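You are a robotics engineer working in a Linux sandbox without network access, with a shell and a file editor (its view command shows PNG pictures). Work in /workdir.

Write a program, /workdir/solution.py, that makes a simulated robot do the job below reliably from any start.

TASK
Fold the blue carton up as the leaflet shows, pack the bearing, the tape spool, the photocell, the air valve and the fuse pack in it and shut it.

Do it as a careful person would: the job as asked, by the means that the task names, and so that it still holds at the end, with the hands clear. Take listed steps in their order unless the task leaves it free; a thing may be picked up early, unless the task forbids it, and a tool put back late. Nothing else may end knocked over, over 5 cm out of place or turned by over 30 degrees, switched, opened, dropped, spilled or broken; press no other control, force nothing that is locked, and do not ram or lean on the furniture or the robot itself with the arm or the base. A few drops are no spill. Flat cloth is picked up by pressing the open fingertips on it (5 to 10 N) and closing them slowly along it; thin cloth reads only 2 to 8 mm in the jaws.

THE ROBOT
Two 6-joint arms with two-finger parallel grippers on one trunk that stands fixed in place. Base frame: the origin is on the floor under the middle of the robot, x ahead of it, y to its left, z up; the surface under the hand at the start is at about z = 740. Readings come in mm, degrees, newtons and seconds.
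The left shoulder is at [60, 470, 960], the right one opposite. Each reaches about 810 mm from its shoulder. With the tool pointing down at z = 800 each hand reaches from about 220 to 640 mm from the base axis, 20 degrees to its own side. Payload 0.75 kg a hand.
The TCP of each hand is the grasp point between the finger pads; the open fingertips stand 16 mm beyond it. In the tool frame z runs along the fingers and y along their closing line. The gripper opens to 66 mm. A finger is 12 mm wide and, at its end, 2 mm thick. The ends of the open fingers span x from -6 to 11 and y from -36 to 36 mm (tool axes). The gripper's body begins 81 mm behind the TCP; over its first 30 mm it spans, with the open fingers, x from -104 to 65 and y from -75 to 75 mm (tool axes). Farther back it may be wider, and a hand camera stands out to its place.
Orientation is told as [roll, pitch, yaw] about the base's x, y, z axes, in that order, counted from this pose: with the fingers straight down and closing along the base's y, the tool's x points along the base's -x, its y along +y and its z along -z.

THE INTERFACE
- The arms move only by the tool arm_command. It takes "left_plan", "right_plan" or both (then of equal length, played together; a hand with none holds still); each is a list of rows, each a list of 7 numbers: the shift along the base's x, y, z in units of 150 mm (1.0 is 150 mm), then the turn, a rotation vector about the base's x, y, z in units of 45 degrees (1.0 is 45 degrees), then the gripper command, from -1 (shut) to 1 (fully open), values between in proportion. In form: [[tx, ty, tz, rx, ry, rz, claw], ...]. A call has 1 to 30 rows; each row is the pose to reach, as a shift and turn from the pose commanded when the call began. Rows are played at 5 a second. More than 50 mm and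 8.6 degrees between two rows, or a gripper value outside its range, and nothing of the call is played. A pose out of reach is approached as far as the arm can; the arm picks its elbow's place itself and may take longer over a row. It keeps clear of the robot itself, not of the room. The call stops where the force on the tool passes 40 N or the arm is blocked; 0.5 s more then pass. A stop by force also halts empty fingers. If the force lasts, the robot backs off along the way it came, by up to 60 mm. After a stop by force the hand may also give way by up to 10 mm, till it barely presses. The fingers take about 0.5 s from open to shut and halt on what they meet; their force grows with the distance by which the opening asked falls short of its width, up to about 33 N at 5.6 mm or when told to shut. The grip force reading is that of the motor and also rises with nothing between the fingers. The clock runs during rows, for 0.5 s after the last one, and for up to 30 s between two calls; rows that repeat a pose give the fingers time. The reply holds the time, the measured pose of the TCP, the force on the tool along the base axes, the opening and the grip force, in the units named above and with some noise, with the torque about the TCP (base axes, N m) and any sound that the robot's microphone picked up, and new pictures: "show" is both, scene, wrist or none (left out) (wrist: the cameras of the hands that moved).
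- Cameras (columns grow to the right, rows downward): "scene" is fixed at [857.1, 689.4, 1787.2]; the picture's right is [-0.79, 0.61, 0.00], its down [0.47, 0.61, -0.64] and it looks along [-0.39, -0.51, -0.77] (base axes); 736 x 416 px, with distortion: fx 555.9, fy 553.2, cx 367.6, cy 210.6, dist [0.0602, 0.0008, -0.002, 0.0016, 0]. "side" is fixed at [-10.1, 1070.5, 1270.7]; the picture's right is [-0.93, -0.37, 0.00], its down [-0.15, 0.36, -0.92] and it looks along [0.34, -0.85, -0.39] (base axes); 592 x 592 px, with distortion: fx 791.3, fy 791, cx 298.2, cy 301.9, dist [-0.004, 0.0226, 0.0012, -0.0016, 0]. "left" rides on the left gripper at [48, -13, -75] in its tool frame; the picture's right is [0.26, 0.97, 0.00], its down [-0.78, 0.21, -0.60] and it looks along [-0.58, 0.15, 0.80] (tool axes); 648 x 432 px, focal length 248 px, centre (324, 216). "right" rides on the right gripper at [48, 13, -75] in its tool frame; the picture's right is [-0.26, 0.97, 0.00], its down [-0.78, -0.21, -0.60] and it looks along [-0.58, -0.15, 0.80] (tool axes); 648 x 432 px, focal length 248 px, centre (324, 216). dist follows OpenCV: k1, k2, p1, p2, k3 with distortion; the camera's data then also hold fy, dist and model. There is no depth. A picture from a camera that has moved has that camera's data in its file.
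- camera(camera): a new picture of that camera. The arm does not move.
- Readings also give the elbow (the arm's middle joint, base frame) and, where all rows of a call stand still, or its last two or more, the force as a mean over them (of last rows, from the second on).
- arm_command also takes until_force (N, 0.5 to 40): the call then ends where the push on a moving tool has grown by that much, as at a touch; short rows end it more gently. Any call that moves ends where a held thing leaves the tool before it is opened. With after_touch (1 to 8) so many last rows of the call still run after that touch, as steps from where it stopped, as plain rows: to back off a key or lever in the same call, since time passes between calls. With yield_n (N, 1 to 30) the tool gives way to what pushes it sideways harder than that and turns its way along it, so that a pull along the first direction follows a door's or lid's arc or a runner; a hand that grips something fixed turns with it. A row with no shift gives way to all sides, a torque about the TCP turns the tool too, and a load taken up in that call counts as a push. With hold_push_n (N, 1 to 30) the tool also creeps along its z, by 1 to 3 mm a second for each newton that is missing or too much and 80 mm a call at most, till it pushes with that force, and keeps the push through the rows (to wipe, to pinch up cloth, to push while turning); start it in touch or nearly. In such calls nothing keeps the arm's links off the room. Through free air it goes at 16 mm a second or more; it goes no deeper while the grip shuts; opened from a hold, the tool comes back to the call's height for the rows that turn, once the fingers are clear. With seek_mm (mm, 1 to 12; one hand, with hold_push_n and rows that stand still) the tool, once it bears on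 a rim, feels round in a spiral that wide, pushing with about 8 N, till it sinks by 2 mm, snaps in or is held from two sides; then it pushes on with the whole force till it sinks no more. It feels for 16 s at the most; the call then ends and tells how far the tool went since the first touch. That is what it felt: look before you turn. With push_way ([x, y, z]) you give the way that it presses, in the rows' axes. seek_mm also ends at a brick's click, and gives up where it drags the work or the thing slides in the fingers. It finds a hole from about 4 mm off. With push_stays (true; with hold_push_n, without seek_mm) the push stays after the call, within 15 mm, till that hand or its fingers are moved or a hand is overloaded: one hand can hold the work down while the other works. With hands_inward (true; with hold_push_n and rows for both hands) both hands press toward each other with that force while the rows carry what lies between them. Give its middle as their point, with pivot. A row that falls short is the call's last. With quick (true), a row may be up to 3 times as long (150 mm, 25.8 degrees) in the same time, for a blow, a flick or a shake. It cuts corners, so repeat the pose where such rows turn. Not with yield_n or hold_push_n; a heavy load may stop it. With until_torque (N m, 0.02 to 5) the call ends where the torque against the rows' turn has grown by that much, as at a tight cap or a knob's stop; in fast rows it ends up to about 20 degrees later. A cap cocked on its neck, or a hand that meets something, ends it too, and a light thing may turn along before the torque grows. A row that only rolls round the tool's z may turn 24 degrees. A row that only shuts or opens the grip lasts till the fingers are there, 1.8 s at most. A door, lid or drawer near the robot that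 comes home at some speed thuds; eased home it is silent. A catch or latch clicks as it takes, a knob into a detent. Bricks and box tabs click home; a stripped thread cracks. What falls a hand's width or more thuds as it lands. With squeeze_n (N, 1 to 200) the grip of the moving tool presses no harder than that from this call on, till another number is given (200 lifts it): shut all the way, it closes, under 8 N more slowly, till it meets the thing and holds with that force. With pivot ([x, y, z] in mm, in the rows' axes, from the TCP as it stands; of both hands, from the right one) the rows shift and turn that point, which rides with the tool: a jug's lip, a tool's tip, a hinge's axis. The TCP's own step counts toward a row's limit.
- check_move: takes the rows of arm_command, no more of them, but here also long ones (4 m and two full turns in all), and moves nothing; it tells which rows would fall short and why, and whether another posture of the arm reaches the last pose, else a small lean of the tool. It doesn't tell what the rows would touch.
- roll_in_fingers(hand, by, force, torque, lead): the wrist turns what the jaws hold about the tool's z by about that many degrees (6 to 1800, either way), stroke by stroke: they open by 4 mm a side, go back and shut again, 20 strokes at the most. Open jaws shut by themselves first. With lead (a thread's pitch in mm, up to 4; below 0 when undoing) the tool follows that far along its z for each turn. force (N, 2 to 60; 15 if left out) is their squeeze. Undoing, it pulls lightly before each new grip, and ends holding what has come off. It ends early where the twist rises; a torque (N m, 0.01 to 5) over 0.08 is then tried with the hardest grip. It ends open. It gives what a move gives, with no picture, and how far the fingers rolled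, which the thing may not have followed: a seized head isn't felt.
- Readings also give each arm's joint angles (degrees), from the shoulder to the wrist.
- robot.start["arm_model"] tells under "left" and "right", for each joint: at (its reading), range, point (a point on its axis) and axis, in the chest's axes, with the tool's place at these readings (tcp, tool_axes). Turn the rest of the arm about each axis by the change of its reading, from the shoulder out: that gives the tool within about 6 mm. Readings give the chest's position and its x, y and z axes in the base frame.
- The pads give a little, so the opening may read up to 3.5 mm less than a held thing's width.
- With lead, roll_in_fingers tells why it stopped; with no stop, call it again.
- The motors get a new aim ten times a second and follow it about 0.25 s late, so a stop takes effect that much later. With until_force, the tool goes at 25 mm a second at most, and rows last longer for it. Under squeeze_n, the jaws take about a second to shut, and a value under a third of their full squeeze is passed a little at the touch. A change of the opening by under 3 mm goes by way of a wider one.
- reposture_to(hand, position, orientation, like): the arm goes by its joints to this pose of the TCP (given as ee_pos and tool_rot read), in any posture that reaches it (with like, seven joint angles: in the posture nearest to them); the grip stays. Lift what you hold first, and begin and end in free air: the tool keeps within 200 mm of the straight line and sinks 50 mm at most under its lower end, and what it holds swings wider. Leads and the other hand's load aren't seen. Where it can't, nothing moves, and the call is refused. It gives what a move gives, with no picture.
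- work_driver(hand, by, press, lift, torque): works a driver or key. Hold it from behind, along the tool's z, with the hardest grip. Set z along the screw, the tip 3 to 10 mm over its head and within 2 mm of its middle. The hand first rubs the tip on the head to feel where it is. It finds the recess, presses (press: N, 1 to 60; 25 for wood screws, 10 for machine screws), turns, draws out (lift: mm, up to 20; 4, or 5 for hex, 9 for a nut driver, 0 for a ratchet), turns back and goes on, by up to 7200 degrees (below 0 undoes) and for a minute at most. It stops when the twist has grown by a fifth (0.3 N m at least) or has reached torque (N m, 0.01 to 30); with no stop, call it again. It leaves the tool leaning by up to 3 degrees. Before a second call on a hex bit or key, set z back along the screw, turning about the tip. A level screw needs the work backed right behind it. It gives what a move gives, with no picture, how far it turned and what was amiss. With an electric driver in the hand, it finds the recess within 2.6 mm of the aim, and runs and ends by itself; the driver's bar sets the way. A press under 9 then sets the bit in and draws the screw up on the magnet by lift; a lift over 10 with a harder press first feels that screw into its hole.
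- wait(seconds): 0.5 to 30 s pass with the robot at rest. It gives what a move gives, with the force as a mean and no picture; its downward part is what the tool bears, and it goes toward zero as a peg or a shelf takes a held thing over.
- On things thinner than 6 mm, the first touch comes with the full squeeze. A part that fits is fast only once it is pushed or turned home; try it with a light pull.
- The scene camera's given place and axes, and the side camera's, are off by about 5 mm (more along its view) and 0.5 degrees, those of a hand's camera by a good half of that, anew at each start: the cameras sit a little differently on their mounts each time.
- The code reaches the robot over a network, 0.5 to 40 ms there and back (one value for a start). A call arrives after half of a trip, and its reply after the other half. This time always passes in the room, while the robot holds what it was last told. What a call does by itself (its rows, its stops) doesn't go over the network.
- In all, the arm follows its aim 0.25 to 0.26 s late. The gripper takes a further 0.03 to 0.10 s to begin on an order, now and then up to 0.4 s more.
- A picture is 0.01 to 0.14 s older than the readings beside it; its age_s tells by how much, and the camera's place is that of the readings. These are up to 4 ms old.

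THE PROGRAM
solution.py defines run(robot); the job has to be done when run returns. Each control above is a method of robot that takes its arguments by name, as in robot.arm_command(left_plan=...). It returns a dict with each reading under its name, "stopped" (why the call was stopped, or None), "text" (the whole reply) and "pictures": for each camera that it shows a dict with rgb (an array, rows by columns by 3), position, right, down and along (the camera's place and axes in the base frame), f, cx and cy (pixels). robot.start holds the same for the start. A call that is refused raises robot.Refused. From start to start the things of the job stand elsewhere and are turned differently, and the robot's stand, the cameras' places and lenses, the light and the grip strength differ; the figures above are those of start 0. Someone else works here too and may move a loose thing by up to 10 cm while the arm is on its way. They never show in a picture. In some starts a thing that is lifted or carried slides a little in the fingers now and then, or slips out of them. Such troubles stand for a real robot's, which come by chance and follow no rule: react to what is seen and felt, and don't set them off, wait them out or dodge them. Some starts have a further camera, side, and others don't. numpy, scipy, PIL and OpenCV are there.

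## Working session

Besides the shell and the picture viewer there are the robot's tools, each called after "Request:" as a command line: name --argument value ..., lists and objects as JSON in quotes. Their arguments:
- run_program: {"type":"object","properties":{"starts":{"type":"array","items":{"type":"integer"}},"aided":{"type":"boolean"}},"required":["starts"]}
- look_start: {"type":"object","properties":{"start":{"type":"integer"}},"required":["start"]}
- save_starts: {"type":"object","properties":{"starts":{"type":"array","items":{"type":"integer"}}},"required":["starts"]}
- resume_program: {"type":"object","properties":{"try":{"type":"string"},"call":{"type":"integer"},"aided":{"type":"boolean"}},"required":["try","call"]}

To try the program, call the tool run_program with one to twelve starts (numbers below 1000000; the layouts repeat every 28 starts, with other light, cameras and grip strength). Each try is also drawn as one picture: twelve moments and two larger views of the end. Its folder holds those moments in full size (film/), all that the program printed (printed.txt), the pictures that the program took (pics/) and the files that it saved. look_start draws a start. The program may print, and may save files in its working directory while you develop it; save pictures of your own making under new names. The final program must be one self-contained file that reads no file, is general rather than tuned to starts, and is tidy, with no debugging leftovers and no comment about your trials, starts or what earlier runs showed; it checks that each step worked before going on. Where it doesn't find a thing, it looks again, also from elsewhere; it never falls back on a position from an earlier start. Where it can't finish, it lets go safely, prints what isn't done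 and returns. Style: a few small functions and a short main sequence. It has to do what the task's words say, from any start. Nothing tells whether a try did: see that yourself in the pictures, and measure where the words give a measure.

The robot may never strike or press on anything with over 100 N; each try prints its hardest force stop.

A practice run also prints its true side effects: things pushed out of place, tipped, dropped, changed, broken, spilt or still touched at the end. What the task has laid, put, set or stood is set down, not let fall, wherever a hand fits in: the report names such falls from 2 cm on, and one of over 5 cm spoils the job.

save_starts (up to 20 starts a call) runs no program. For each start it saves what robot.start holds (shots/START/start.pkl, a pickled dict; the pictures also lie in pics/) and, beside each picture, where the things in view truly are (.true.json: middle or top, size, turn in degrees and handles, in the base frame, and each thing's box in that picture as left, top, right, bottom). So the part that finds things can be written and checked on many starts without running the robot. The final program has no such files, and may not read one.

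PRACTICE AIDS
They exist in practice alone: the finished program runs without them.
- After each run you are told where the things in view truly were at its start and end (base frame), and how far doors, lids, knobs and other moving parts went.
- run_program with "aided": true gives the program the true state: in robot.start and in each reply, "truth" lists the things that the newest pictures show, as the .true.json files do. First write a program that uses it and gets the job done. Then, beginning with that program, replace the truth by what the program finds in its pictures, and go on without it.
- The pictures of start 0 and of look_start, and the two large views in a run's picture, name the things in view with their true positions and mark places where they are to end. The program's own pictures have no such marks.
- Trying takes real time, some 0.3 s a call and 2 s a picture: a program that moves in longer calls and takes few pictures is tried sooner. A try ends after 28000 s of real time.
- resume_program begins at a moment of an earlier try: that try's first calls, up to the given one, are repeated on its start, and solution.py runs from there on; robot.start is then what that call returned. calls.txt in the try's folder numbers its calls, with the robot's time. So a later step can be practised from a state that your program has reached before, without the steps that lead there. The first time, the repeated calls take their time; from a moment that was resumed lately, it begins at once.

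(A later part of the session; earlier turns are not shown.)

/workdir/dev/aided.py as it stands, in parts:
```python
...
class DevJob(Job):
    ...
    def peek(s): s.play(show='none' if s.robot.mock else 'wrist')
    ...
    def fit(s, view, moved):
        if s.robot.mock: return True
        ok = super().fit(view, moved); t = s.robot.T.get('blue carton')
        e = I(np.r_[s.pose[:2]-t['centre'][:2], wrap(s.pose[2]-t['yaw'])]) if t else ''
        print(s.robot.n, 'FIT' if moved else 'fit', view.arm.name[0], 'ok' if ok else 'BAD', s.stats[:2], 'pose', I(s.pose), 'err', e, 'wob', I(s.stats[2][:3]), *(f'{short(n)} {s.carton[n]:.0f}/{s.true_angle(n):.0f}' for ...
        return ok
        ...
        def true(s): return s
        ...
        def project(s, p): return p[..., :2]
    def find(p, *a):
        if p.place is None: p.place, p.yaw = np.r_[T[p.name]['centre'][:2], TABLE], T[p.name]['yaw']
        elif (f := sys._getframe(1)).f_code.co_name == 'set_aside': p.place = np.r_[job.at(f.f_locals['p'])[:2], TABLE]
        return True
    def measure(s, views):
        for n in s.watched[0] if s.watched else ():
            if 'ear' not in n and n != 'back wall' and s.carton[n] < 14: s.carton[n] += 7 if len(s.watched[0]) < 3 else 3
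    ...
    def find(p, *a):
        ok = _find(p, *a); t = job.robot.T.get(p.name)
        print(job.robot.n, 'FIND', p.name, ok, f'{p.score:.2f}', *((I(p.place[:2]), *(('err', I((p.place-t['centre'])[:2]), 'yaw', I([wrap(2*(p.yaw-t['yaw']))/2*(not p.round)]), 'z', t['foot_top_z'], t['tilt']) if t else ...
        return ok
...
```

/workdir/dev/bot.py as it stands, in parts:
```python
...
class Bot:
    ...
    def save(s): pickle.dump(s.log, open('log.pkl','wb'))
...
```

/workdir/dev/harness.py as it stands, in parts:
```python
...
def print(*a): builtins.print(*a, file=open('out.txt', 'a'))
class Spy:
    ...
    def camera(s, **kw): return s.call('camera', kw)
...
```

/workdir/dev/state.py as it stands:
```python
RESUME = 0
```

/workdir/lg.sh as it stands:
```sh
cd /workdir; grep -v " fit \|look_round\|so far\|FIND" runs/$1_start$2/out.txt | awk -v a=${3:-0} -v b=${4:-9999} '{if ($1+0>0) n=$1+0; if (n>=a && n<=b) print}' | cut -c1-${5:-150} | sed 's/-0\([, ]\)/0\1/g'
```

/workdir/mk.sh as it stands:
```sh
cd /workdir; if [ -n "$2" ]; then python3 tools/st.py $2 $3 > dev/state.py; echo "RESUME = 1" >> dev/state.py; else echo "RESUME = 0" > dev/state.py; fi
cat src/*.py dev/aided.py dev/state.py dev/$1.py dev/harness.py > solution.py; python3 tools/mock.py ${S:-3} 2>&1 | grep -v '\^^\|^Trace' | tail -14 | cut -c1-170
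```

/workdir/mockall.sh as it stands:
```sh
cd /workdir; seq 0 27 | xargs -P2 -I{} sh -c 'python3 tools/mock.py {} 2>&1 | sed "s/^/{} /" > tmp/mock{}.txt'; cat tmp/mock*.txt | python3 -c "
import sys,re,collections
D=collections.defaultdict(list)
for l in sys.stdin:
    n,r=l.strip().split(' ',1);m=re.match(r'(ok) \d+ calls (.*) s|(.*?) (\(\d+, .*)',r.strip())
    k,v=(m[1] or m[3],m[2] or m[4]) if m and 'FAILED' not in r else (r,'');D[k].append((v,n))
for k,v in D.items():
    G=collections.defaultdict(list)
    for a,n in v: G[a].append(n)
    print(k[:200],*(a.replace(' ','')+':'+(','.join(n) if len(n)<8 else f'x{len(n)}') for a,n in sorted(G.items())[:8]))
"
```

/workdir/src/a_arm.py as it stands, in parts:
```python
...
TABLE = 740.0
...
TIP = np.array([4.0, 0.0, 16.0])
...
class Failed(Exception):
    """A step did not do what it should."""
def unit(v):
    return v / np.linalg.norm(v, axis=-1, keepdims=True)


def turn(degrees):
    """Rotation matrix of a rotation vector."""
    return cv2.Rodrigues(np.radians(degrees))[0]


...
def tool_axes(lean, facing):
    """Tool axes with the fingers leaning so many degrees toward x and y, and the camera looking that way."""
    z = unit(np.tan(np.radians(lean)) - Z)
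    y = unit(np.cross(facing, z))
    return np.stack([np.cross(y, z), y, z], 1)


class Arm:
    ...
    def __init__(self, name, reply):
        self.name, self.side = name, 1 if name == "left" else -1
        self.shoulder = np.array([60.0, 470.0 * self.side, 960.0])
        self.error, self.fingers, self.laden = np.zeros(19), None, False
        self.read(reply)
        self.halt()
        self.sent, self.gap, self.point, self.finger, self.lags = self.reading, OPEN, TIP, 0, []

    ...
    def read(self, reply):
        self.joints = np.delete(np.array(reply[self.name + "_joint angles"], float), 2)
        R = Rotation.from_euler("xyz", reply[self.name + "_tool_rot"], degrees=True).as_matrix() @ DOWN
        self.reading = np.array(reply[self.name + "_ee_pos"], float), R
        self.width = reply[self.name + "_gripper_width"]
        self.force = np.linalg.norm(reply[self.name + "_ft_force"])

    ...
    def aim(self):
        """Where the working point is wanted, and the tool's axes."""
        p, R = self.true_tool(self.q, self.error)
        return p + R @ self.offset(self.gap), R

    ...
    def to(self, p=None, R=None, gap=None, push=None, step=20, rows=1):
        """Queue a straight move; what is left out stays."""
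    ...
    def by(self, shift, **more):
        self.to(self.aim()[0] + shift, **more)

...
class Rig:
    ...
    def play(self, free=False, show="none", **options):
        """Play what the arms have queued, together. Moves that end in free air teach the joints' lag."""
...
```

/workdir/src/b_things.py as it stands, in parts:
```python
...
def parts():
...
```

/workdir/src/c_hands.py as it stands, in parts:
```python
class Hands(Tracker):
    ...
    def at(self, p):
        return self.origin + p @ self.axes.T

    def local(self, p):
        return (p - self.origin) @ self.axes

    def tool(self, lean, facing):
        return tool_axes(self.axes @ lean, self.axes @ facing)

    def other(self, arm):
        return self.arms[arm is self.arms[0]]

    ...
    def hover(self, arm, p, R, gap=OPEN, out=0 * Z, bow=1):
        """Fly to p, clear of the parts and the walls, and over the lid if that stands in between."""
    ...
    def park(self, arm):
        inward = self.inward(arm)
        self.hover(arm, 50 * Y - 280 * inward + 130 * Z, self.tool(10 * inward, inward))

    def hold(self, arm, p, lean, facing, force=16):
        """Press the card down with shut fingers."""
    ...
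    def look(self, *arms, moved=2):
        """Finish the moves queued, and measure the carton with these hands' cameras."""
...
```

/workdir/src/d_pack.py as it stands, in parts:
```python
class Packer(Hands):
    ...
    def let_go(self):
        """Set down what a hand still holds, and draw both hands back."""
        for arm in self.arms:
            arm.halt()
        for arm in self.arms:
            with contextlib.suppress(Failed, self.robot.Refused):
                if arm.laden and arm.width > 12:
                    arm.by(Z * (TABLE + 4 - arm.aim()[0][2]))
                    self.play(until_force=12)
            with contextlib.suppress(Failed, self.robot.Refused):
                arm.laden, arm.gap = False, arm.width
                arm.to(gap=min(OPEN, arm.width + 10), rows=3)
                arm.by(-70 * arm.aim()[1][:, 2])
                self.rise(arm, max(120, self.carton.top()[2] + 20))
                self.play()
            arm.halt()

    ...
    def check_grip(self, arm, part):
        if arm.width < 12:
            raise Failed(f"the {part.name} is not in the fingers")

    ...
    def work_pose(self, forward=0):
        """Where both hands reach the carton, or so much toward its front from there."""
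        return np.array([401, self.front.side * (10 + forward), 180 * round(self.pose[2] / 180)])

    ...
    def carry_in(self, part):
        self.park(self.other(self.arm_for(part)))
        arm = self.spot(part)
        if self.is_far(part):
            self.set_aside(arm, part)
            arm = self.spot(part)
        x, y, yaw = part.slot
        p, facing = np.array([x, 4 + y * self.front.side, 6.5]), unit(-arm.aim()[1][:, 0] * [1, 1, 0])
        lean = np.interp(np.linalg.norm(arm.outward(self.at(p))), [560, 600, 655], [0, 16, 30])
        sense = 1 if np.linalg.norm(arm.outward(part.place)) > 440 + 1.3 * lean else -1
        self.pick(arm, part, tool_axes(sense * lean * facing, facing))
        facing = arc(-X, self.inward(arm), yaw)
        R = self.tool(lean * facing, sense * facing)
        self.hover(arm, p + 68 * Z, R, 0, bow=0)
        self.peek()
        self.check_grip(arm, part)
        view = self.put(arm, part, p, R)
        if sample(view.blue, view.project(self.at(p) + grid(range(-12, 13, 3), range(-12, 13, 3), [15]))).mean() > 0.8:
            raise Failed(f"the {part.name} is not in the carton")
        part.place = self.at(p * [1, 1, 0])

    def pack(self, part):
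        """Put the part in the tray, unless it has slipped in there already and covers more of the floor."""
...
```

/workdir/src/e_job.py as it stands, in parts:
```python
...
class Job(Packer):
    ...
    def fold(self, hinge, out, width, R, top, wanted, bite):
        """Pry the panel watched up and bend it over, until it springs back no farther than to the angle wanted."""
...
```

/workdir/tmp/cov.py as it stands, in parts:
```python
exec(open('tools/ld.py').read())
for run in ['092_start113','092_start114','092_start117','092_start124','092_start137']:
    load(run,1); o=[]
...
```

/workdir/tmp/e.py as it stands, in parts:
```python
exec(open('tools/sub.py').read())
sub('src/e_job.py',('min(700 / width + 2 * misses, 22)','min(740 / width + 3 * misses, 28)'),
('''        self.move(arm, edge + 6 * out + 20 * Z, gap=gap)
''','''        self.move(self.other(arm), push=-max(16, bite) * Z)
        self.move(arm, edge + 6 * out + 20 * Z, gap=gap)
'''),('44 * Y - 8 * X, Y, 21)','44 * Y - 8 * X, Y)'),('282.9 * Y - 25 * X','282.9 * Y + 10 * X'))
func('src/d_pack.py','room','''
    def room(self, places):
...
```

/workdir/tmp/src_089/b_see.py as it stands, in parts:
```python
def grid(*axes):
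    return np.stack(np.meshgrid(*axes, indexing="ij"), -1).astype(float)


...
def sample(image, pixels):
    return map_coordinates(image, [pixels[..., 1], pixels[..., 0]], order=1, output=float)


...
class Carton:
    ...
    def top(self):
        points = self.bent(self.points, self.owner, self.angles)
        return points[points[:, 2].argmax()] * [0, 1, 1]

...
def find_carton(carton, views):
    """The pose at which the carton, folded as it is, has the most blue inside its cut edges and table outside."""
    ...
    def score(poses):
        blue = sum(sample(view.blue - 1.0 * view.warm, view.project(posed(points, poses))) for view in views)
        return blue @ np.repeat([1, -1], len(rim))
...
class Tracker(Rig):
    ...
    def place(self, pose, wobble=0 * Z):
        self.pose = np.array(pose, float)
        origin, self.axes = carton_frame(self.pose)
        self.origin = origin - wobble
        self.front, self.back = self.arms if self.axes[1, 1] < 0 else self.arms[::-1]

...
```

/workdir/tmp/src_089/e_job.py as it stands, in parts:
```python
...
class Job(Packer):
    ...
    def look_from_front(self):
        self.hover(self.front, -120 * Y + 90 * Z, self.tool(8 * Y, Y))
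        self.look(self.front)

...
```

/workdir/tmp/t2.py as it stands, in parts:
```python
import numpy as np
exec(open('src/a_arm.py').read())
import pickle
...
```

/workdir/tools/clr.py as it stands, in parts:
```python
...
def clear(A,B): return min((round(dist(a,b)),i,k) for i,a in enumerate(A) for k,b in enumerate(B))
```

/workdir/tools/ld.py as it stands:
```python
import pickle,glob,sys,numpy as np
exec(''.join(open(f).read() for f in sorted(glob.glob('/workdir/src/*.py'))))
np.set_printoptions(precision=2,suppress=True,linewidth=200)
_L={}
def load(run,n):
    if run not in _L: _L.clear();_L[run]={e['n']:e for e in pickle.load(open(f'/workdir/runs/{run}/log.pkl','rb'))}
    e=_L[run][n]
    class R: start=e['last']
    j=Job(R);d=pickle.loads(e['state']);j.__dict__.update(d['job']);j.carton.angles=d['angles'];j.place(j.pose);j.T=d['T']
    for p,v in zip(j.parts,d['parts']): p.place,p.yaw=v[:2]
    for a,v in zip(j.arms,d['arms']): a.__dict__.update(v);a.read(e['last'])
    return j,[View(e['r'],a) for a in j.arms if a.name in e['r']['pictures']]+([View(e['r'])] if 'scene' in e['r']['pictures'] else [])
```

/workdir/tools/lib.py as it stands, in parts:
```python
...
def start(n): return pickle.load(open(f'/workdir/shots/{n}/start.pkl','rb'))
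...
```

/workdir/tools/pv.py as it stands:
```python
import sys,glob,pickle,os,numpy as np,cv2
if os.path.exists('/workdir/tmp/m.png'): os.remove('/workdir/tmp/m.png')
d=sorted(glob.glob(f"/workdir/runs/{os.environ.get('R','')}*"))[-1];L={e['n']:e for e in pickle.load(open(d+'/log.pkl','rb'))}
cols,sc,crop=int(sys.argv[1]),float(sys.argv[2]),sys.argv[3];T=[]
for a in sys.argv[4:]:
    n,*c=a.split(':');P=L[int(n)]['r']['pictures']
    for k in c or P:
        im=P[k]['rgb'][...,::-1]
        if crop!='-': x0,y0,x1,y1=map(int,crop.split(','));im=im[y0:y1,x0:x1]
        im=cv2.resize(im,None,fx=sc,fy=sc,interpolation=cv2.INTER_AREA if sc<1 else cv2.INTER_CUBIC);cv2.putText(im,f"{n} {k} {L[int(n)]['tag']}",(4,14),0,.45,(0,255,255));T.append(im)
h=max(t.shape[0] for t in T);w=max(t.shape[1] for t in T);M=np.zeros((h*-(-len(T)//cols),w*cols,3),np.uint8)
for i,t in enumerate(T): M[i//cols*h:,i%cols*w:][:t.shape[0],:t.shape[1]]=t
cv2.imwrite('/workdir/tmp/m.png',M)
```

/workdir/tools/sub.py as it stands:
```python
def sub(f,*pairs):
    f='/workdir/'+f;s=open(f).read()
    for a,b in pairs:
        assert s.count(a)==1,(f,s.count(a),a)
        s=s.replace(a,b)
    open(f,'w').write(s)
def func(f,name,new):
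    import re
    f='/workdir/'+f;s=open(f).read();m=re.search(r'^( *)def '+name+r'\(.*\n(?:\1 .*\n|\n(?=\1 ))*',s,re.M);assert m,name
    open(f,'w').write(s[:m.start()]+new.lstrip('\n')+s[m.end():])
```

```bash
cd /workdir && R=093_start153 python3 tools/pv.py 3 0.55 - 213 222 232 241 251 254 266:right 279:left 265:scene; sh lg.sh 093 139 165 174 150; grep FIND runs/093_start139/out.txt | grep fuse; sh lg.sh 093 150 143 152 200;  sh lg.sh 093 163 112 122 200; sh lg.sh 093 150 76 90 200
```

```text
165 put l 53,-23,81 e 0,0,0 F 1,0,-4 w66/0 [387, 76, 741, -176, 0]
165 STEP 12 pack the fuse pack 567.1
166 pack r -1,329,130 e -1,-1,0 F 1,1,0 w66/0
167 look_from_front l 0,-119,91 e 0,1,1 F -6,7,-2 w66/0
167 FIT l ok (241, 224) pose 391,72,184 err 4,-4,0 wob 0,0,0
168 spot r -57,466,74 e 0,0,0 F 2,1,3 w66/0 l 1,-230,129 e 1,0,-1 F -6,4,-3 w66/0
169 lower r -57,466,16 e 0,-1,2 F -3,0,3 w58/0
170 pick r -56,466,7 e 1,0,0 F 0,0,2 w0/17
Could not pack the fuse pack: the fuse pack is not in the fingers
171 let_go l 2,-242,198 e 1,0,-1 F 0,1,-4 w66/0
172 let_go r -55,459,197 e 1,0,-2 F 1,0,-4 w10/0
8 FIND fuse pack True 0.79 475,-261 err 0,-3 yaw 0 z [740.0, 759.0] 0
15 FIND fuse pack True 0.87 478,-261 err 3,-3 yaw 0 z [740.0, 759.0] 0
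20 FIND fuse pack True 0.85 481,-388 err 2,-4 yaw 0 z [740.0, 759.0] 0
168 FIND fuse pack True 0.86 481,-389 err 2,-5 yaw 0 z [740.0, 759.0] 0
180 FIND fuse pack True 0.78 511,-303 err 1,-2 yaw -1 z [740.0, 759.0] 0
183 FIND fuse pack True 0.87 514,-305 err 4,-4 yaw -1 z [740.0, 759.0] 0
151 hold_tray r 2,331,129 e 2,1,-1 F 0,2,2 w66/0
152 hold l -1,-11,46 e -1,-1,1 F -1,0,3 w0/24
118 hold r 0,329,130 e 0,-1,0 F 0,0,3 w66/0 l 1,204,44 e 1,-1,-1 F 5,-9,2 w0/26
119 hold l -1,205,3 e -1,0,-1 F 6,-10,20 w0/26
120 fold r 138,254,73 e 0,0,1 F -1,-1,2 w66/0 [397, 77, 741, -180, 0]
120 FIT r ok (236, 231) pose 398,74,180 err 1,-3,0 wob 0,0,0 nw -1/0
121 touch r 140,257,-3 e 3,3,-4 F 2,1,2 w66/0 l 0,205,3 e -1,0,-1 F 6,-12,22 w0/26
122 sweep r 132,259,-3 e 0,5,-1 F 25,9,11 w66/0 l 1,206,3 e 0,2,-1 F -7,-8,22 w0/26
76 fold_front r 2,40,3 e 1,-2,-1 F 3,3,20 w0/24 l 1,-200,80 e 1,0,0 F 4,-3,0 w66/0 iw=9 wt=7
76 FIT l ok (117, 116) pose 408,4,182 err -2,-1,-1 wob 0,0,0 fw -1/0 wt 15/7
77 right_sides r 3,39,3 e 1,-2,-1 F 2,0,20 w0/24 l -95,-30,33 e 2,0,-3 F -14,8,-6 w66/0 [409, 6, 741, -177, 0] ls=92
78 right_sides r 3,39,3 e 1,-2,-1 F 2,2,21 w0/24 l 98,-30,36 e 1,0,0 F 8,-8,3 w66/0 rs=92
79 look_from_front r 2,39,3 e 1,-2,-1 F 4,2,19 w0/24 l -1,-121,92 e -1,-1,2 F 6,-6,0 w66/0
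79 FIT l ok (160, 142) pose 407,4,182 err -2,-2,-1 wob 0,0,-1 ns 92/92 fs 92/92
80 latch_wall r 2,39,3 e  F 0,2,17 w0/24 l -42,-129,75 e  F 0,-2,-7 w66/0
81 latch_wall r 2,40,3 e  F 1,0,18 w0/24 l -45,-145,65 e  F 5,-3,2 w31/0
82 latch_wall r 2,40,4 e 2,-2,0 F 0,0,1 w0/0 l -43,-69,50 e  F -2,0,2 w34/3
82    !! stopped in row 11 (right hand): the force on the tool passed its limit at 40 N (the readings are from after the stop); the commanded pose is now the measured one
Could not fold the front wall over them: stopped in row 11 (right hand): the force on the tool passed its limit at 40 N (the readings are from after the stop); the commanded pose is now the measured o
83 let_go l -38,-121,114 e 2,-2,-6 F -2,1,-4 w44/0
84 let_go r 2,88,113 e 0,3,-7 F 2,-1,-5 w10/0
```

View /workdir/tmp/m.png

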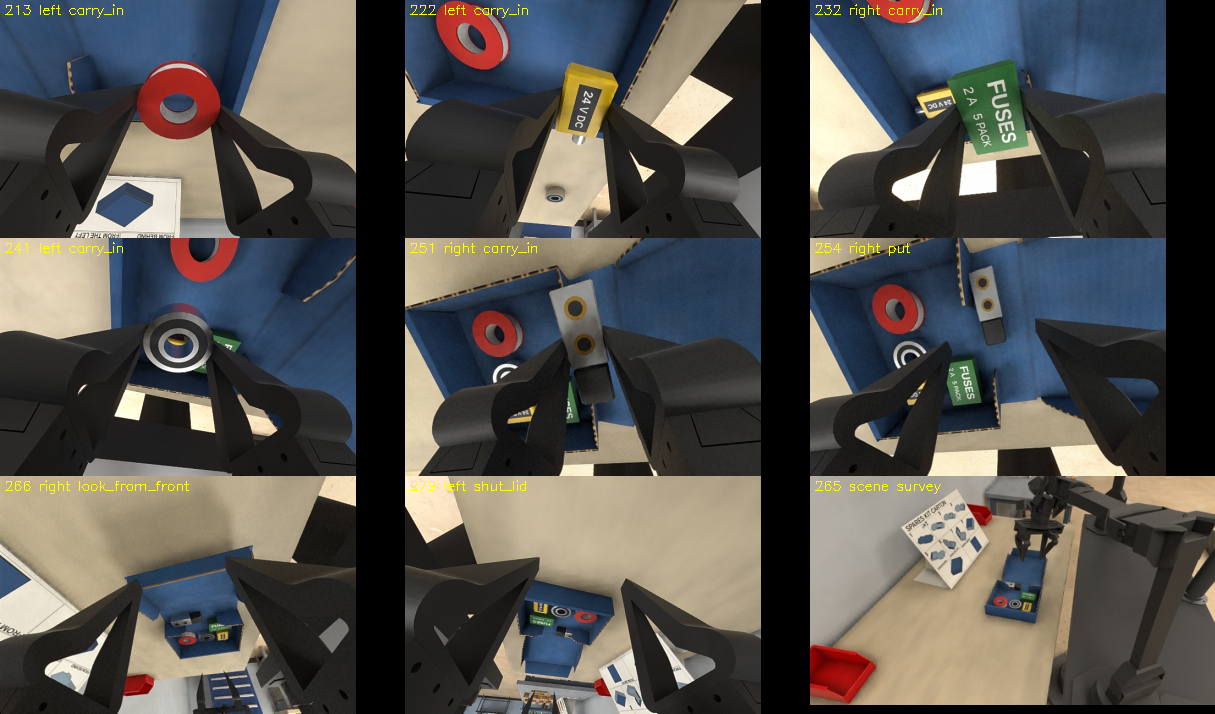

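```bash
cd /workdir && sh lg.sh 093 153 202 207 170; sh lg.sh 093 153 226 250 120 | grep -v "put\|lower"; sh lg.sh 093 150 138 146 150;  sh lg.sh 093 163 104 108 150; sh lg.sh 093 163 145 153 150
```

```text
202 fold r 0,328,72 e 0,0,0 F -1,0,3 w66/0 [396, 64, 741, -179, 0] lf=66
202 FIT r ok (213, 210) pose 402,63,180 err 6,-1,-1 wob 0,0,0 l 11/8 bw 0/-2 f 67/66
202 STEP 9 fold the back wall up 680.8
203 raise_back r 0,330,130 e 0,0,0 F 6,3,0 w66/0
203 FIT r ok (410, 397) pose 402,63,181 err 6,-1,0 wob 0,0,0 l 10/8 bw 1/-2
204 raise_back r 2,210,123 e  F -1,1,-5 w0/18 l -1,-9,4 e  F 3,-6,22 w0/17
205 raise_back r 1,15,169 e 1,0,0 F 7,7,2 w0/18 l -1,-9,4 e -3,-1,0 F 3,-5,21 w0/16
206 raise_back r 18,327,103 e  F 0,0,-5 w66/0 l -1,-9,4 e -3,0,0 F 1,-3,20 w0/16
207 raise_back r 1,330,129 e 1,0,-1 F 0,-1,-4 w66/0 l -1,-9,4 e -3,0,0 F 1,-3,21 w0/16 [397, 64, 741, -179, 0]
207 FIT r ok (118, 115) pose 403,62,181 err 6,-2,0 wob 0,0,0 l 18/44 bw 33/31
207 STEP 10 pack the tape spool 705.9
226 pack r -2,329,130 e -2,-1,0 F 0,0,1 w66/0
227 look_from_front l 0,-119,89 e 0,1,-1 F -7,6,-2 w66/0
227 FIT l ok (258, 239) pose 403,66,181 err 6,1,-1 wob 0,0,0
228 spot r -81,453,70 e 1,0,0 F 1,0,2 w66/0 l 0,-230,129 e 0,0,-1 F -6,3,-2 w66/0
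230 pick r -82,455,3 e 2,0,-1 F 8,0,4 w39/23
231 carry_in r -10,273,204 e  F -1,-1,-5 w39/22
232 carry_in r 44,43,73 e 0,1,-2 F 7,10,0 w39/22
235 STEP 13 pack the bearing 791.1
236 pack r 0,330,130 e 0,0,0 F -2,-1,2 w66/0
237 look_from_front l 0,-119,90 e 0,1,0 F 5,-4,0 w66/0
237 FIT l ok (266, 248) pose 400,60,183 err 6,1,-1 wob 0,0,0
238 spot r 0,330,130 e 0,0,0 F 7,2,-1 w66/0 l 49,-338,71 e -1,0,1 F -1,0,3 w66/0
240 pick l 50,-339,4 e -1,0,0 F 3,-1,4 w45/22
241 carry_in l 4,-24,72 e 0,-1,-2 F 5,-8,0 w45/22
244 STEP 14 pack the air valve 820.1
245 pack r -1,330,130 e -1,0,0 F 3,1,0 w66/0
246 look_from_front l 0,-120,89 e 0,0,-1 F -6,5,-2 w66/0
246 FIT l ok (257, 240) pose 401,60,184 err 7,1,0 wob 0,0,0
247 spot r 33,395,70 e -1,0,0 F -2,0,4 w66/0 l 0,-230,130 e 0,0,0 F -6,4,-2 w66/0
248 spot r 48,362,72 e -1,0,2 F -1,0,3 w66/0
250 pick r 50,361,3 e 0,-1,-1 F 0,0,2 w25/23
138 fold r 0,328,73 e 0,0,1 F 1,1,4 w66/0 [405, 74, 741, -179, 0]
138 FIT r ok (168, 166) pose 402,71,181 err -3,-3,0 wob 0,0,0 l 0/0 bw 0/0 f -0/0
139 touch r 3,330,1 e 3,1,0 F 9,4,15 w14/0 l -1,-13,5 e -1,-1,1 F 4,-3,19 w0/22
140 sweep r 2,322,1 e 2,0,0 F -3,0,0 w15/0 l -1,-12,5 e -1,-1,1 F 2,-2,4 w0/22
140    !! stopped in row 7 (right hand): the force on the tool passed its limit at 40 N (the readings are from after the stop); the commanded pose is 
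Could not fold the lid's flap: stopped in row 7 (right hand): the force on the tool passed its limit at 40 N (the readings are from after the stop); t
141 let_go l -7,-49,115 e 0,-1,-5 F -1,1,-5 w10/0
142 let_go r 3,374,118 e 2,2,-2 F 0,0,-5 w25/0
104 hold l -1,206,4 e -1,1,0 F 8,-14,23 w0/24
105 fold r 138,255,72 e 0,1,0 F -2,0,2 w66/0 [400, 77, 742, -179, 0]
105 FIT r ok (239, 231) pose 401,74,180 err 1,-3,-1 wob 0,0,0 nw -2/0
106 touch r 139,257,-3 e 2,3,-4 F 5,3,3 w66/0 l 0,203,4 e -1,1,0 F 6,-9,23 w0/24
107 sweep r 137,258,-4 e 6,4,-1 F 2,1,0 w66/0 l 2,204,4 e 0,2,0 F 5,-6,4 w0/24
107    !! stopped in row 7 (right hand): the force on the tool passed its limit at 45 N (the readings are from after the stop); the commanded pose is 
Could not fold the lid's wings: stopped in row 7 (right hand): the force on the tool passed its limit at 45 N (the readings are from after the stop); 
108 let_go l 6,154,117 e -2,-1,-2 F -2,2,-4 w10/0
145 fold r 2,329,71 e 2,0,-1 F 0,1,4 w66/0 [413, 70, 741, 172, 0]
145 FIT r ok (158, 152) pose 409,68,174 err -4,-2,2 wob 0,0,0 l 2/0 bw -1/0 f -5/1
146 touch r 1,330,2 e 1,1,1 F 9,6,19 w14/0 l 7,-15,4 e -2,-1,0 F 1,-2,18 w0/26
147 sweep r 0,325,2 e 0,3,1 F 1,0,1 w16/0 l 7,-15,4 e -2,-1,0 F 2,-2,5 w0/25
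147    !! stopped in row 7 (right hand): the force on the tool passed its limit at 40 N (the readings are from after the stop); the commanded pose is 
Could not fold the lid's flap: stopped in row 7 (right hand): the force on the tool passed its limit at 40 N (the readings are from after the stop); t
148 let_go l 3,-52,115 e 0,-1,-4 F 1,0,-4 w10/0
149 let_go r -1,378,117 e 2,2,-3 F 1,0,-5 w26/0
```

```bash
cd /workdir && cat > tools/path.py <<'EOF'
exec(open('/workdir/tools/ld.py').read())
run,n,name=sys.argv[1],int(sys.argv[2]),sys.argv[3]
j,_=load(run,n-1); a=[a for a in j.arms if a.name==name][0]; p0,R0=a.sent
print('top',j.carton.top(), j.carton['back wall'], j.carton['lid'], j.carton['flap'])
for r in _L[run][n]['kw'][name+'_plan']:
    r=np.array(r); R=turn(r[3:6]*45)@R0; p=p0+r[:3]*150
    print(j.local(p+R@TIP).round(), 'z',(R[:,2]@j.axes).round(1), 'x',(R[:,0]@j.axes).round(1))
EOF
python3 tools/path.py 093_start153 251 right; R=093_start153 python3 tools/pv.py 2 0.6 - 246 247:right 248 255:left
```

```text
top [  0.   207.36 177.13] 31.764016426774187 16.64233793463647 66.82446872963106
[ 51. 365.  39.] z [ 0.   0.4 -0.9] x [0.  0.9 0.4]
[ 50. 365.  64.] z [ 0.   0.3 -0.9] x [0.  0.9 0.3]
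[ 51. 365.  88.] z [ 0.   0.3 -0.9] x [0.  0.9 0.3]
[ 44. 356.  97.] z [-0.   0.3 -0.9] x [-0.1  0.9  0.3]
[ 38. 347. 106.] z [-0.1  0.3 -1. ] x [-0.2  0.9  0.3]
[ 32. 339. 116.] z [-0.1  0.3 -1. ] x [-0.3  0.9  0.3]
[ 26. 330. 127.] z [-0.1  0.2 -1. ] x [-0.5  0.8  0.3]
[ 21. 322. 138.] z [-0.2  0.2 -1. ] x [-0.6  0.8  0.2]
[ 16. 314. 149.] z [-0.2  0.2 -1. ] x [-0.7  0.7  0.2]
[ 12. 305. 161.] z [-0.2  0.1 -1. ] x [-0.8  0.6  0.3]
[  8. 297. 174.] z [-0.2  0.1 -1. ] x [-0.8  0.5  0.3]
[  5. 289. 186.] z [-0.3  0.1 -1. ] x [-0.9  0.4  0.3]
[  2. 282. 199.] z [-0.3  0.  -1. ] x [-0.9  0.3  0.3]
[ -1. 274. 213.] z [-0.3  0.  -0.9] x [-0.9  0.1  0.3]
[ -2. 270. 221.] z [-0.4 -0.  -0.9] x [-0.9  0.1  0.4]
[ -3. 267. 225.] z [-0.4 -0.  -0.9] x [-0.9  0.   0.4]
[ -3. 267. 227.] z [-0.4 -0.  -0.9] x [-0.9  0.   0.4]
[ -7. 228. 220.] z [-0.4 -0.  -0.9] x [-0.9 -0.   0.4]
[ -7. 188. 221.] z [-0.4 -0.  -0.9] x [-0.9 -0.   0.4]
[ -4. 164. 220.] z [-0.4 -0.  -0.9] x [-0.9 -0.   0.4]
[ -2. 152. 220.] z [-0.4 -0.  -0.9] x [-0.9 -0.   0.4]
[ -2. 148. 219.] z [-0.4 -0.  -0.9] x [-0.9 -0.   0.4]
[-14. 123. 198.] z [-0.4 -0.  -0.9] x [-0.9 -0.   0.4]
[-24. 100. 173.] z [-0.4 -0.  -0.9] x [-0.9 -0.   0.4]
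[-32.  78. 146.] z [-0.4 -0.  -0.9] x [-0.9 -0.   0.4]
[-37.  59. 116.] z [-0.4 -0.  -0.9] x [-0.9 -0.   0.4]
[-40.  48.  98.] z [-0.4 -0.  -0.9] x [-0.9 -0.   0.4]
[-40.  43.  88.] z [-0.4 -0.  -0.9] x [-0.9 -0.   0.4]
[-41.  42.  85.] z [-0.4 -0.  -0.9] x [-0.9 -0.   0.4]
[-40.  42.  82.] z [-0.4 -0.  -0.9] x [-0.9 -0.   0.4]
```

View /workdir/tmp/m.png

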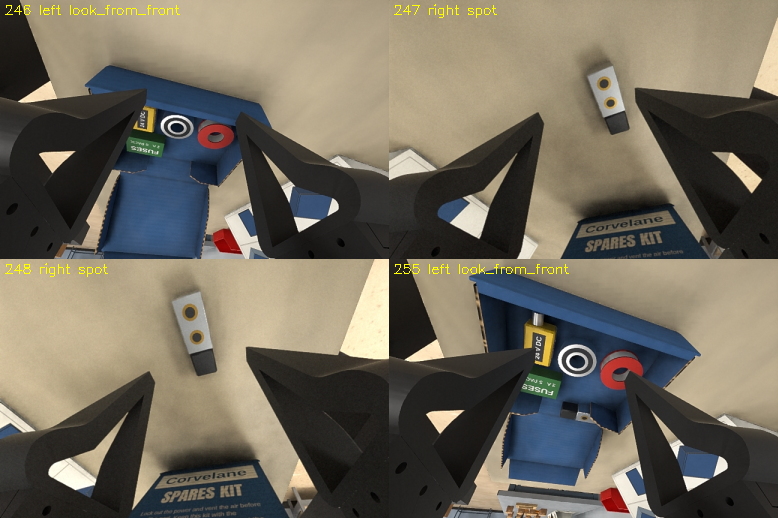

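```bash
cd /workdir && cat > dev/t1.py <<'EOF'
def main(j):
    if j.robot.mock: return
    arm, part = j.back, j.parts[4]
    part.place = j.at(np.array([50,361,0.]))
    facing = unit(-arm.aim()[1][:, 0] * [1, 1, 0])
    R = tool_axes(-21*facing, facing)
    arm.to(); j.peek()
    for z in (60, 28, 5):
        arm.to(part.place + z*Z, R, 44); j.play(show='both')
    try: j.robot.camera(camera='side')
    except Exception as e: print(e)
EOF
sh mk.sh t1 093_start153 248
```

```text
ok 248 calls 0 s
```

Request:
resume_program --try "093_start153" --call 248 --aided true

```text
start 153: the program ran to its end; ended at 834 s after 5 calls; force stops 0; side effects: kit box flap is still touched; picture: runs/094_start153/film.png
truly, at the start (base frame, mm): blue carton middle [410.0, 84.0, 741.0], turned -165.0 degrees; bearing middle [324.0, 394.0, 749.0], turned 119.0 degrees; blue carton inside top [411.0, 82.0, 743.0], turned -165.0 degrees; tape spool middle [503.0, 351.0, 749.0], turned -20.0 degrees; photocell middle [654.0, 186.0, 749.0], turned 3.0 degrees; air valve middle [378.0, -344.0, 750.0], turned 74.0 degrees; fuse pack middle [476.0, -331.0, 749.0], turned -36.0 degrees; blue carton inner wall middle [368.0, 238.0, 741.0], turned to 0.0 degrees (shut 90.0, open 0.0); blue carton wall top middle [375.0, 212.0, 741.0], turned to -0.0 degrees (shut 90.0, open 0.0); blue carton front wall middle [382.0, 186.0, 741.0], turned to -0.0 degrees (shut 90.0, open 0.0); blue carton right front ear middle [265.0, 155.0, 741.0], turned to -0.0 degrees (shut 90.0, open 0.0); blue carton right back ear middle [322.0, -50.0, 741.0], turned to 0.0 degrees (shut 90.0, open 0.0); blue carton left front ear middle [498.0, 220.0, 741.0], turned to -0.0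 degrees (shut 90.0, open 0.0); blue carton right lid wing middle [360.0, -147.0, 741.0], turned to 0.0 degrees (shut 90.0, open 0.0); blue carton back wall middle [438.0, -18.0, 741.0], turned to -0.0 degrees (shut 90.0, open 0.0); blue carton right side middle [294.0, 52.0, 741.0], turned to 0.0 degrees (shut 90.0, open 0.0)
truly, at the end (base frame, mm): blue carton middle [400.0, 120.0, 741.0], turned -179.0 degrees; bearing middle [396.0, 143.0, 752.0], turned -45.0 degrees; blue carton inside top [400.0, 118.0, 743.0], turned -179.0 degrees; tape spool middle [455.0, 141.0, 752.0], turned -18.0 degrees; photocell middle [347.0, 152.0, 752.0], turned 91.0 degrees; air valve middle [370.0, -302.0, 750.0], turned 94.0 degrees; fuse pack middle [353.0, 83.0, 752.0], turned -180.0 degrees; blue carton wall top middle [399.0, 198.0, 789.0], turned to 94.4 degrees (shut 90.0, open 0.0); blue carton front wall middle [399.0, 202.0, 766.0], turned to 89.4 degrees (shut 90.0, open 0.0); blue carton inner wall middle [399.0, 194.0, 765.0], turned to 84.7 degrees (shut 90.0, open 0.0); blue carton lid flap middle [405.0, -146.0, 820.0], turned to 86.2 degrees (shut 90.0, open 0.0); blue carton left front ear middle [465.0, 199.0, 765.0], turned to 89.6 degrees (shut 90.0, open 0.0); blue carton lid middle [404.0, -81.0, 774.0], turned to 15.7 degrees (shut 90.0, open 0.0); blue carton right side middle [304.0, 118.0, 766.0], turned to 91.2 degrees (shut 90.0, open 0.0); blue carton right lid wing middle [312.0, -79.0, 792.0], turned to 90.8 degrees (shut 90.0, open 0.0); blue carton left side middle [496.0, 122.0, 766.0], turned to 91.2 degrees (shut 90.0, open 0.0)
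truly, parts that move: blue carton inner wall turns from 90 (shut) to 0 (open) degrees: 0 at the start, 0 to 100.9 on the way, 84.7 at the end; blue carton wall top turns from 90 (shut) to 0 (open) degrees: -0 at the start, -0 to 94.9 on the way, 94.4 at the end; blue carton front wall turns from 90 (shut) to 0 (open) degrees: -0 at the start, -0.1 to 90.6 on the way, 89.4 at the end; blue carton right front ear turns from 90 (shut) to 0 (open) degrees: -0 at the start, -78.8 to 169.4 on the way, 89.6 at the end; blue carton right back ear turns from 90 (shut) to 0 (open) degrees: 0 at the start, -78.9 to 172 on the way, 86.9 at the end; blue carton left front ear turns from 90 (shut) to 0 (open) degrees: -0 at the start, -76.6 to 165.8 on the way, 89.6 at the end; blue carton right lid wing turns from 90 (shut) to 0 (open) degrees: 0 at the start, 0 to 172 on the way, 90.8 at the end; blue carton back wall turns from 90 (shut) to 0 (open) degrees: -0 at the start, -2.4 to 30.9 on the way, 29.4 at the end
```

```bash
cd /workdir && cat runs/094_start153/out.txt | cut -c1-150; ls runs/094_start153/film | head -20; python3 - <<'EOF'
from PIL import Image
im=Image.open('/workdir/runs/094_start153/film.png');print(im.size);w,h=im.size
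im.crop((0,int(h*0.58),w,h)).save('/workdir/tmp/m.png')
EOF
```

```text
249 main r 48,362,71 e -0,-0,1 F -1,0,3 w66/0
250 main r 50,362,61 e 0,1,1 F 6,5,3 w44/0 [397, 83, 741, -178, 0] lf=84
251 main r 49,361,30 e -1,0,2 F -2,0,3 w44/0 [399, 106, 741, -178, 0] lf=89 l=17
252 main r 51,362,6 e 1,1,1 F 2,2,3 w44/0 [400, 120, 741, -179, 0] lf=86
clock 834.1
00_0s.png
01_37s.png
02_73s.png
03_102s.png
04_151s.png
05_218s.png
06_315s.png
07_434s.png
08_623s.png
09_732s.png
10_832s.png
11_834s.png
(1280, 1000)
```

View /workdir/tmp/m.png

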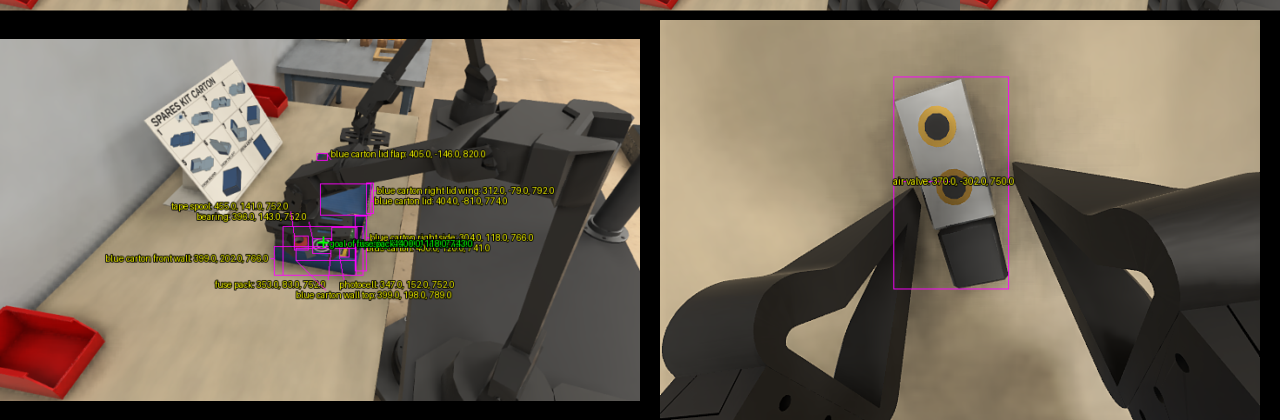

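```bash
cd /workdir && cat > tmp/ed.py <<'EOF'
exec(open('tools/sub.py').read())
sub('src/a_arm.py', ('self.error, self.fingers, self.laden = np.zeros(19), None, False', 'self.error, self.fingers, self.picked_at = np.zeros(19), None, None'))
sub('src/d_pack.py',
 ('''        """Set down what a hand still holds, and draw both hands back."""''', '''        """Put back what a hand still holds, and draw both hands back."""'),
 ('''                if arm.laden and arm.width > 12:
                    arm.by(Z * (TABLE + 4 - arm.aim()[0][2]))
''', '''                if arm.picked_at and arm.width > 12:
                    p, R = arm.picked_at
                    self.hover(arm, self.local(p) + 60 * Z, R, 0, bow=0)
                    self.play()
                    arm.to(p)
'''),
 ('arm.laden, arm.gap = False, arm.width', 'arm.picked_at, arm.gap = None, arm.width'),
 ('arm.laden = True', 'arm.picked_at = arm.aim()'), ('arm.laden = False', 'arm.picked_at = None'),
 ('def put(self, arm, part, p, R):\n        """Set the part down', 'def put(self, arm, p, R):\n        """Set what the hand holds down'),
 ('''        return self.view(arm).true()

    def work''', '''
    def work'''),
 ('''        if not part.find([self.put(arm, part, p, R)], self.parts, self.at(p)):''', '''        self.put(arm, p, R)
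        if not part.find([self.view(arm).true()], self.parts, self.at(p)):'''),
 ('self.work_pose(-95)[:2], axis=-1) - 180', 'self.work_pose(-158)[:2], axis=-1) - 205'),
 ('''        self.peek()
        self.check_grip(arm, part)
        view = self.put(arm, part, p, R)
        if sample(view.blue, view.project(self.at(p) + grid(range(-12, 13, 3), range(-12, 13, 3), [15]))).mean() > 0.8:
            raise Failed(f"the {part.name} is not in the carton")
''', '''        self.play()
        self.look(self.other(arm))
        self.check_grip(arm, part)
        self.put(arm, p, R)
        self.play()
'''))
func('src/d_pack.py','pack','''    def pack(self, part):
        """Put the part in the tray. It is there once more of the floor is covered."""
        for _ in range(3):
            self.park(self.back)
            self.play(free=True)
            view = self.look_from_front(moved=4)
            floor = view.project(self.at(grid(range(-88, 89), range(-70, 71), [15])))
            covered = sample(~view.blue & ~view.arm.fingers, floor).sum()
            part.packed = covered > self.covered_before.setdefault(part.name, covered) + 500
            if part.packed:
                return
            self.carry_in(part)
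        raise Failed(f"the {part.name} is not in the carton")
''')
sub('src/e_job.py',
 ('''self.fold(129.7 * Y, Y, 192.7, self.tool(-45 * Y, -X), top=45''', '''self.fold(129.7 * Y, Y, 192.7, self.tool(-37 * Y, -X), top=45'''),
 ('305 * Y + 3 * Z', '307 * Y + 3 * Z'),
 ('''        self.park(back)
        self.look_from_front()
        self.hold(front, -80 * Y + 48 * Z - 60 * X, 52 * Y - 5 * X, Y, 9)
''', '''        self.watched = [{"back wall": range(0, 91, 6), "lid": range(0, 97, 6)}]
        self.park(back)
        self.look_from_front()
        self.hold(front, -80 * Y + 48 * Z - 60 * X, 52 * Y - 5 * X, Y, 9)
        if self.slope() < 28:
            self.raise_back()
'''),
 ('''        self.watched = [{"back wall": range(70, 95, 4), "lid": range(45, 97, 3)}, {"flap": range(50, 101, 6)}]
''', ''),
 ('''        if self.carton["back wall"] + self.carton["lid"] < 176:''', '''        if self.slope() < 176:'''),
 ('''            slope = self.carton["back wall"] + self.carton["lid"]
            if slope > 28:
                self.watched = []
                return
''', '''            slope = self.slope()
            if slope > 28:
                return
'''),
 ('''        del self.watched[1:]
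''', '''        self.watched = [LID_ANGLES]
'''),
 ('''        self.watched = [{"back wall": range(0, 91, 6), "lid": range(0, 97, 6)}]
''', ''),
 ('''    def raise_back(self):''', '''    def slope(self):
        return self.carton["back wall"] + self.carton["lid"]

    def raise_back(self):'''),
 ('[LID_ANGLES]', '[{"back wall": range(0, 91, 5), "lid": range(0, 96, 5)}]'))
EOF
python3 tmp/ed.py; cat > tmp/mem.py <<'EOF'
exec(open('tools/ld.py').read())
import resource,time,tracemalloc
V=[];
for n in range(3,8): j,v=load('093_start139',n); V+=v
j,s=load('093_start139',9); scene=load('093_start139',8)[1][0]
for v in V: v.arm=[a for a in j.arms if a.name==v.arm.name][0]
_L.clear(); tracemalloc.start()
def m(t): print(t, [x>>20 for x in tracemalloc.get_traced_memory()], round(time.process_time(),1)); tracemalloc.reset_peak()
m('0'); find_carton(j.carton,[scene]+[v.true() for v in V[4:8]]); m('carton'); j.fit(V[0],0); m('fit')
W=[scene]+[v.true() for v in V]
for p in j.parts: p.find(W,[],(480,0,TABLE),(300,620)); m(p.name)
j.watched=[{"back wall": range(0, 91, 5), "lid": range(0, 96, 5)}]; tracemalloc.stop(); j.measure(V[:1]); m('measure')
EOF
python3 tmp/mem.py
```

```text
0 [0, 0] 1.1
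carton [0, 43] 5.0
fit [0, 1] 5.7
tape spool [43, 81] 6.3
photocell [51, 212] 11.0
fuse pack [59, 220] 15.2
bearing [66, 104] 15.5
air valve [74, 236] 19.9
measure [0, 0] 20.9  File "/workdir/tmp/ed.py", line 80
    def raise_back(self):'''),
                         ^
SyntaxError: unterminated triple-quoted string literal (detected at line 81)
```

```bash
cd /workdir && python3 - <<'EOF'
s=open('tmp/ed.py').read()
s=s[:s.index("sub('src/e_job.py',")]
s+=r'''
sub('src/e_job.py',
 ("self.fold(129.7 * Y, Y, 192.7, self.tool(-45 * Y, -X), top=45", "self.fold(129.7 * Y, Y, 192.7, self.tool(-37 * Y, -X), top=45"),
 ('305 * Y + 3 * Z', '307 * Y + 3 * Z'),
 ("""        self.park(back)
        self.look_from_front()
        self.hold(front, -80 * Y + 48 * Z - 60 * X, 52 * Y - 5 * X, Y, 9)
""", """        self.watched = any_slope = [{"back wall": range(0, 91, 5), "lid": range(0, 96, 5)}]
        self.park(back)
        self.look_from_front()
        self.hold(front, -80 * Y + 48 * Z - 60 * X, 52 * Y - 5 * X, Y, 9)
        if self.slope() < 28:
            self.raise_back()
"""),
 ("""[{"back wall": range(70, 95, 4), "lid": range(45, 97, 3)}, {"flap": range(50, 101, 6)}]""", "any_slope"),
 ('if self.carton["back wall"] + self.carton["lid"] < 176:', 'if self.slope() < 176:'),
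 ('slope = self.carton["back wall"] + self.carton["lid"]', 'slope = self.slope()'),
 ("    def raise_back(self):", """    def slope(self):
        return self.carton["back wall"] + self.carton["lid"]

    def raise_back(self):"""))
sub('src/b_things.py',
 ("return places[n:-n, n:-n], scores * (0.6 + 0.4 * unit(view.position - places[n:-n, n:-n])[..., 2:])",
  "scores *= 0.6 + 0.4 * unit(view.position - places[n:-n, n:-n])[..., 2:]\n        return places[n:-n, n:-n], scores"),
 ("        self.dbg = support, near[:, i, j]  # dev\n", ""))
sub('src/b_see.py', ("    carton.dbg = score(fine), len(points)  # dev\n", ""))
'''
open('tmp/ed.py','w').write(s)
EOF
python3 tmp/ed.py && python3 tmp/mem.py | tail -2; cat > tmp/fin.py <<'EOF'
exec(open('tools/ld.py').read())
for run in ['092_start113','092_start114','092_start117','092_start124','092_start137','093_start139','093_start150','093_start153','093_start163']:
    load(run,1); o=[]
    N=[n for n,e in _L[run].items() if e['tag']=='look_from_front'][-1], max(_L[run])
    for n in N:
        j,V=load(run,n); view=[v for v in V if v.arm is j.front][0]
        j.watched=[{"back wall": range(0, 91, 5), "lid": range(0, 96, 5)}]; j.measure([view]); m=j.slope(); ok=j.fit(view,6)
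        o.append((ok,int(m),round(j.carton['back wall']),round(j.carton['lid']),j.stats[:2]))
    for d in ([0,0,0],[20,0,0],[0,20,0],[0,-20,0],[0,50,0],[50,0,0]):
        j,V=load(run,N[0]); view=[v for v in V if v.arm is j.back][0]; p=j.pose.copy(); j.watched=[]; j.place(p+d); ok=j.fit(view,2); o.append(((j.pose-p)[:2].round().astype(int).tolist() if ok else 'X',j.stats[:2]))
    print(run[9:],str(o).replace(' ',''))
EOF
python3 tmp/fin.py
```

```text
  File "/workdir/tmp/ed.py", line 47
    ''')
    ^
SyntaxError: unterminated triple-quoted string literal (detected at line 73)
Traceback (most recent call last):
  File "/workdir/tmp/fin.py", line 7, in <module>
    j.watched=[{"back wall": range(0, 91, 5), "lid": range(0, 96, 5)}]; j.measure([view]); m=j.slope(); ok=j.fit(view,6)
                                                                                             ^^^^^^^
AttributeError: 'Job' object has no attribute 'slope'. Did you mean: 'shove'?
```

```bash
cd /workdir && grep -n "''" tmp/ed.py | awk -F"'''" '{print NF-1, substr($0,1,20), substr($0,length($0)-20)}'
```

```text
3 4: ('''        """Se oth hands back."""'),
1 5: ('''              n and arm.width > 12:
2 7:''', '''           t and arm.width > 12:
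1 12:'''), 12:'''),
1 16: ('''        retu self.view(arm).true()
2 18:    def work''',  :    def work''', '''
1 19:    def work'''), 19:    def work'''),
3 20: ('''        if n   self.put(arm, p, R)
1 21:        if not pa ts, self.at(p)):'''),
1 23: ('''        self ''        self.peek()
2 28:''', '''        s ''        self.play()
1 33:''')) 33:'''))
1 34:func('src/d_pack. def pack(self, part):
1 47:''') 47:''')
```

```bash
cd /workdir && sed -i "4s/\"\"\"'),\$/\"\"\"'''),/" tmp/ed.py && python3 tmp/ed.py && python3 tmp/mem.py | tail -2;  python3 tmp/fin.py
```

```text
air valve [37, 134] 20.5
measure [0, 0] 21.7
113 [(True,45,33,13,(255,233)),(True,175,87,92,(441,407)),([1,-2],(100,97)),([18,4],(100,69)),([6,17],(98,56)),([0,-12],(92,88)),('X',(42,-38)),('X',(14,0))]
114 [(True,45,36,10,(144,129)),(True,175,89,90,(322,286)),([0,4],(60,57)),('X',(27,10)),([2,18],(59,57)),([-3,-19],(32,34)),('X',(13,0)),('X',(22,-33))]
117 [(True,45,32,13,(142,127)),(True,175,86,92,(333,292)),([0,-1],(78,80)),([16,6],(103,95)),([4,17],(79,87)),([-5,-12],(72,71)),([0,48],(94,63)),('X',(43,-59))]
124 [(True,50,33,17,(244,233)),(True,175,87,91,(340,312)),([0,-2],(93,88)),([18,3],(103,84)),('X',(86,37)),([-4,-17],(71,72)),('X',(61,-16)),('X',(57,25))]
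137 [(True,45,36,12,(176,161)),(True,175,88,91,(338,297)),([3,2],(112,99)),([19,4],(79,55)),([2,16],(48,24)),([-1,-15],(75,74)),('X',(45,-33)),('X',(18,-55))]
139 [(True,50,26,22,(247,231)),(True,175,87,93,(447,410)),([-1,-1],(108,107)),([14,7],(107,99)),([6,14],(118,102)),([-2,-9],(103,97)),('X',(80,0)),('X',(19,-30))]
150 [(True,45,35,12,(221,199)),(True,175,87,92,(399,363)),([1,-1],(54,54)),([15,5],(79,65)),([3,17],(35,19)),([-4,-15],(50,48)),('X',(76,25)),('X',(13,0))]
153 [(True,15,6,8,(317,290)),(True,15,16,-1,(350,326)),([1,-1],(469,457)),([8,-1],(467,456)),([1,16],(380,308)),([0,-11],(449,433)),([1,43],(271,154)),('X',(197,-72))]
163 [(True,45,28,18,(137,125)),(True,175,87,92,(328,294)),([1,-2],(116,116)),([15,1],(120,114)),([3,16],(82,87)),([-5,-14],(103,102)),('X',(6,0)),([45,6],(143,121))]
```

```bash
cd /workdir && sh mk.sh all | tail -1 && sh mockall.sh | grep -v "fold_\|carry_in.put" | cut -c1-260; rm -rf runs/0[0-7]*/pics runs/0[0-7]*/film
```

```text
FAILED [('pack', 912)]the tape spool is not in the carton
FAILED [('pack', 912)]the tape spool is not in the carton :x28
```

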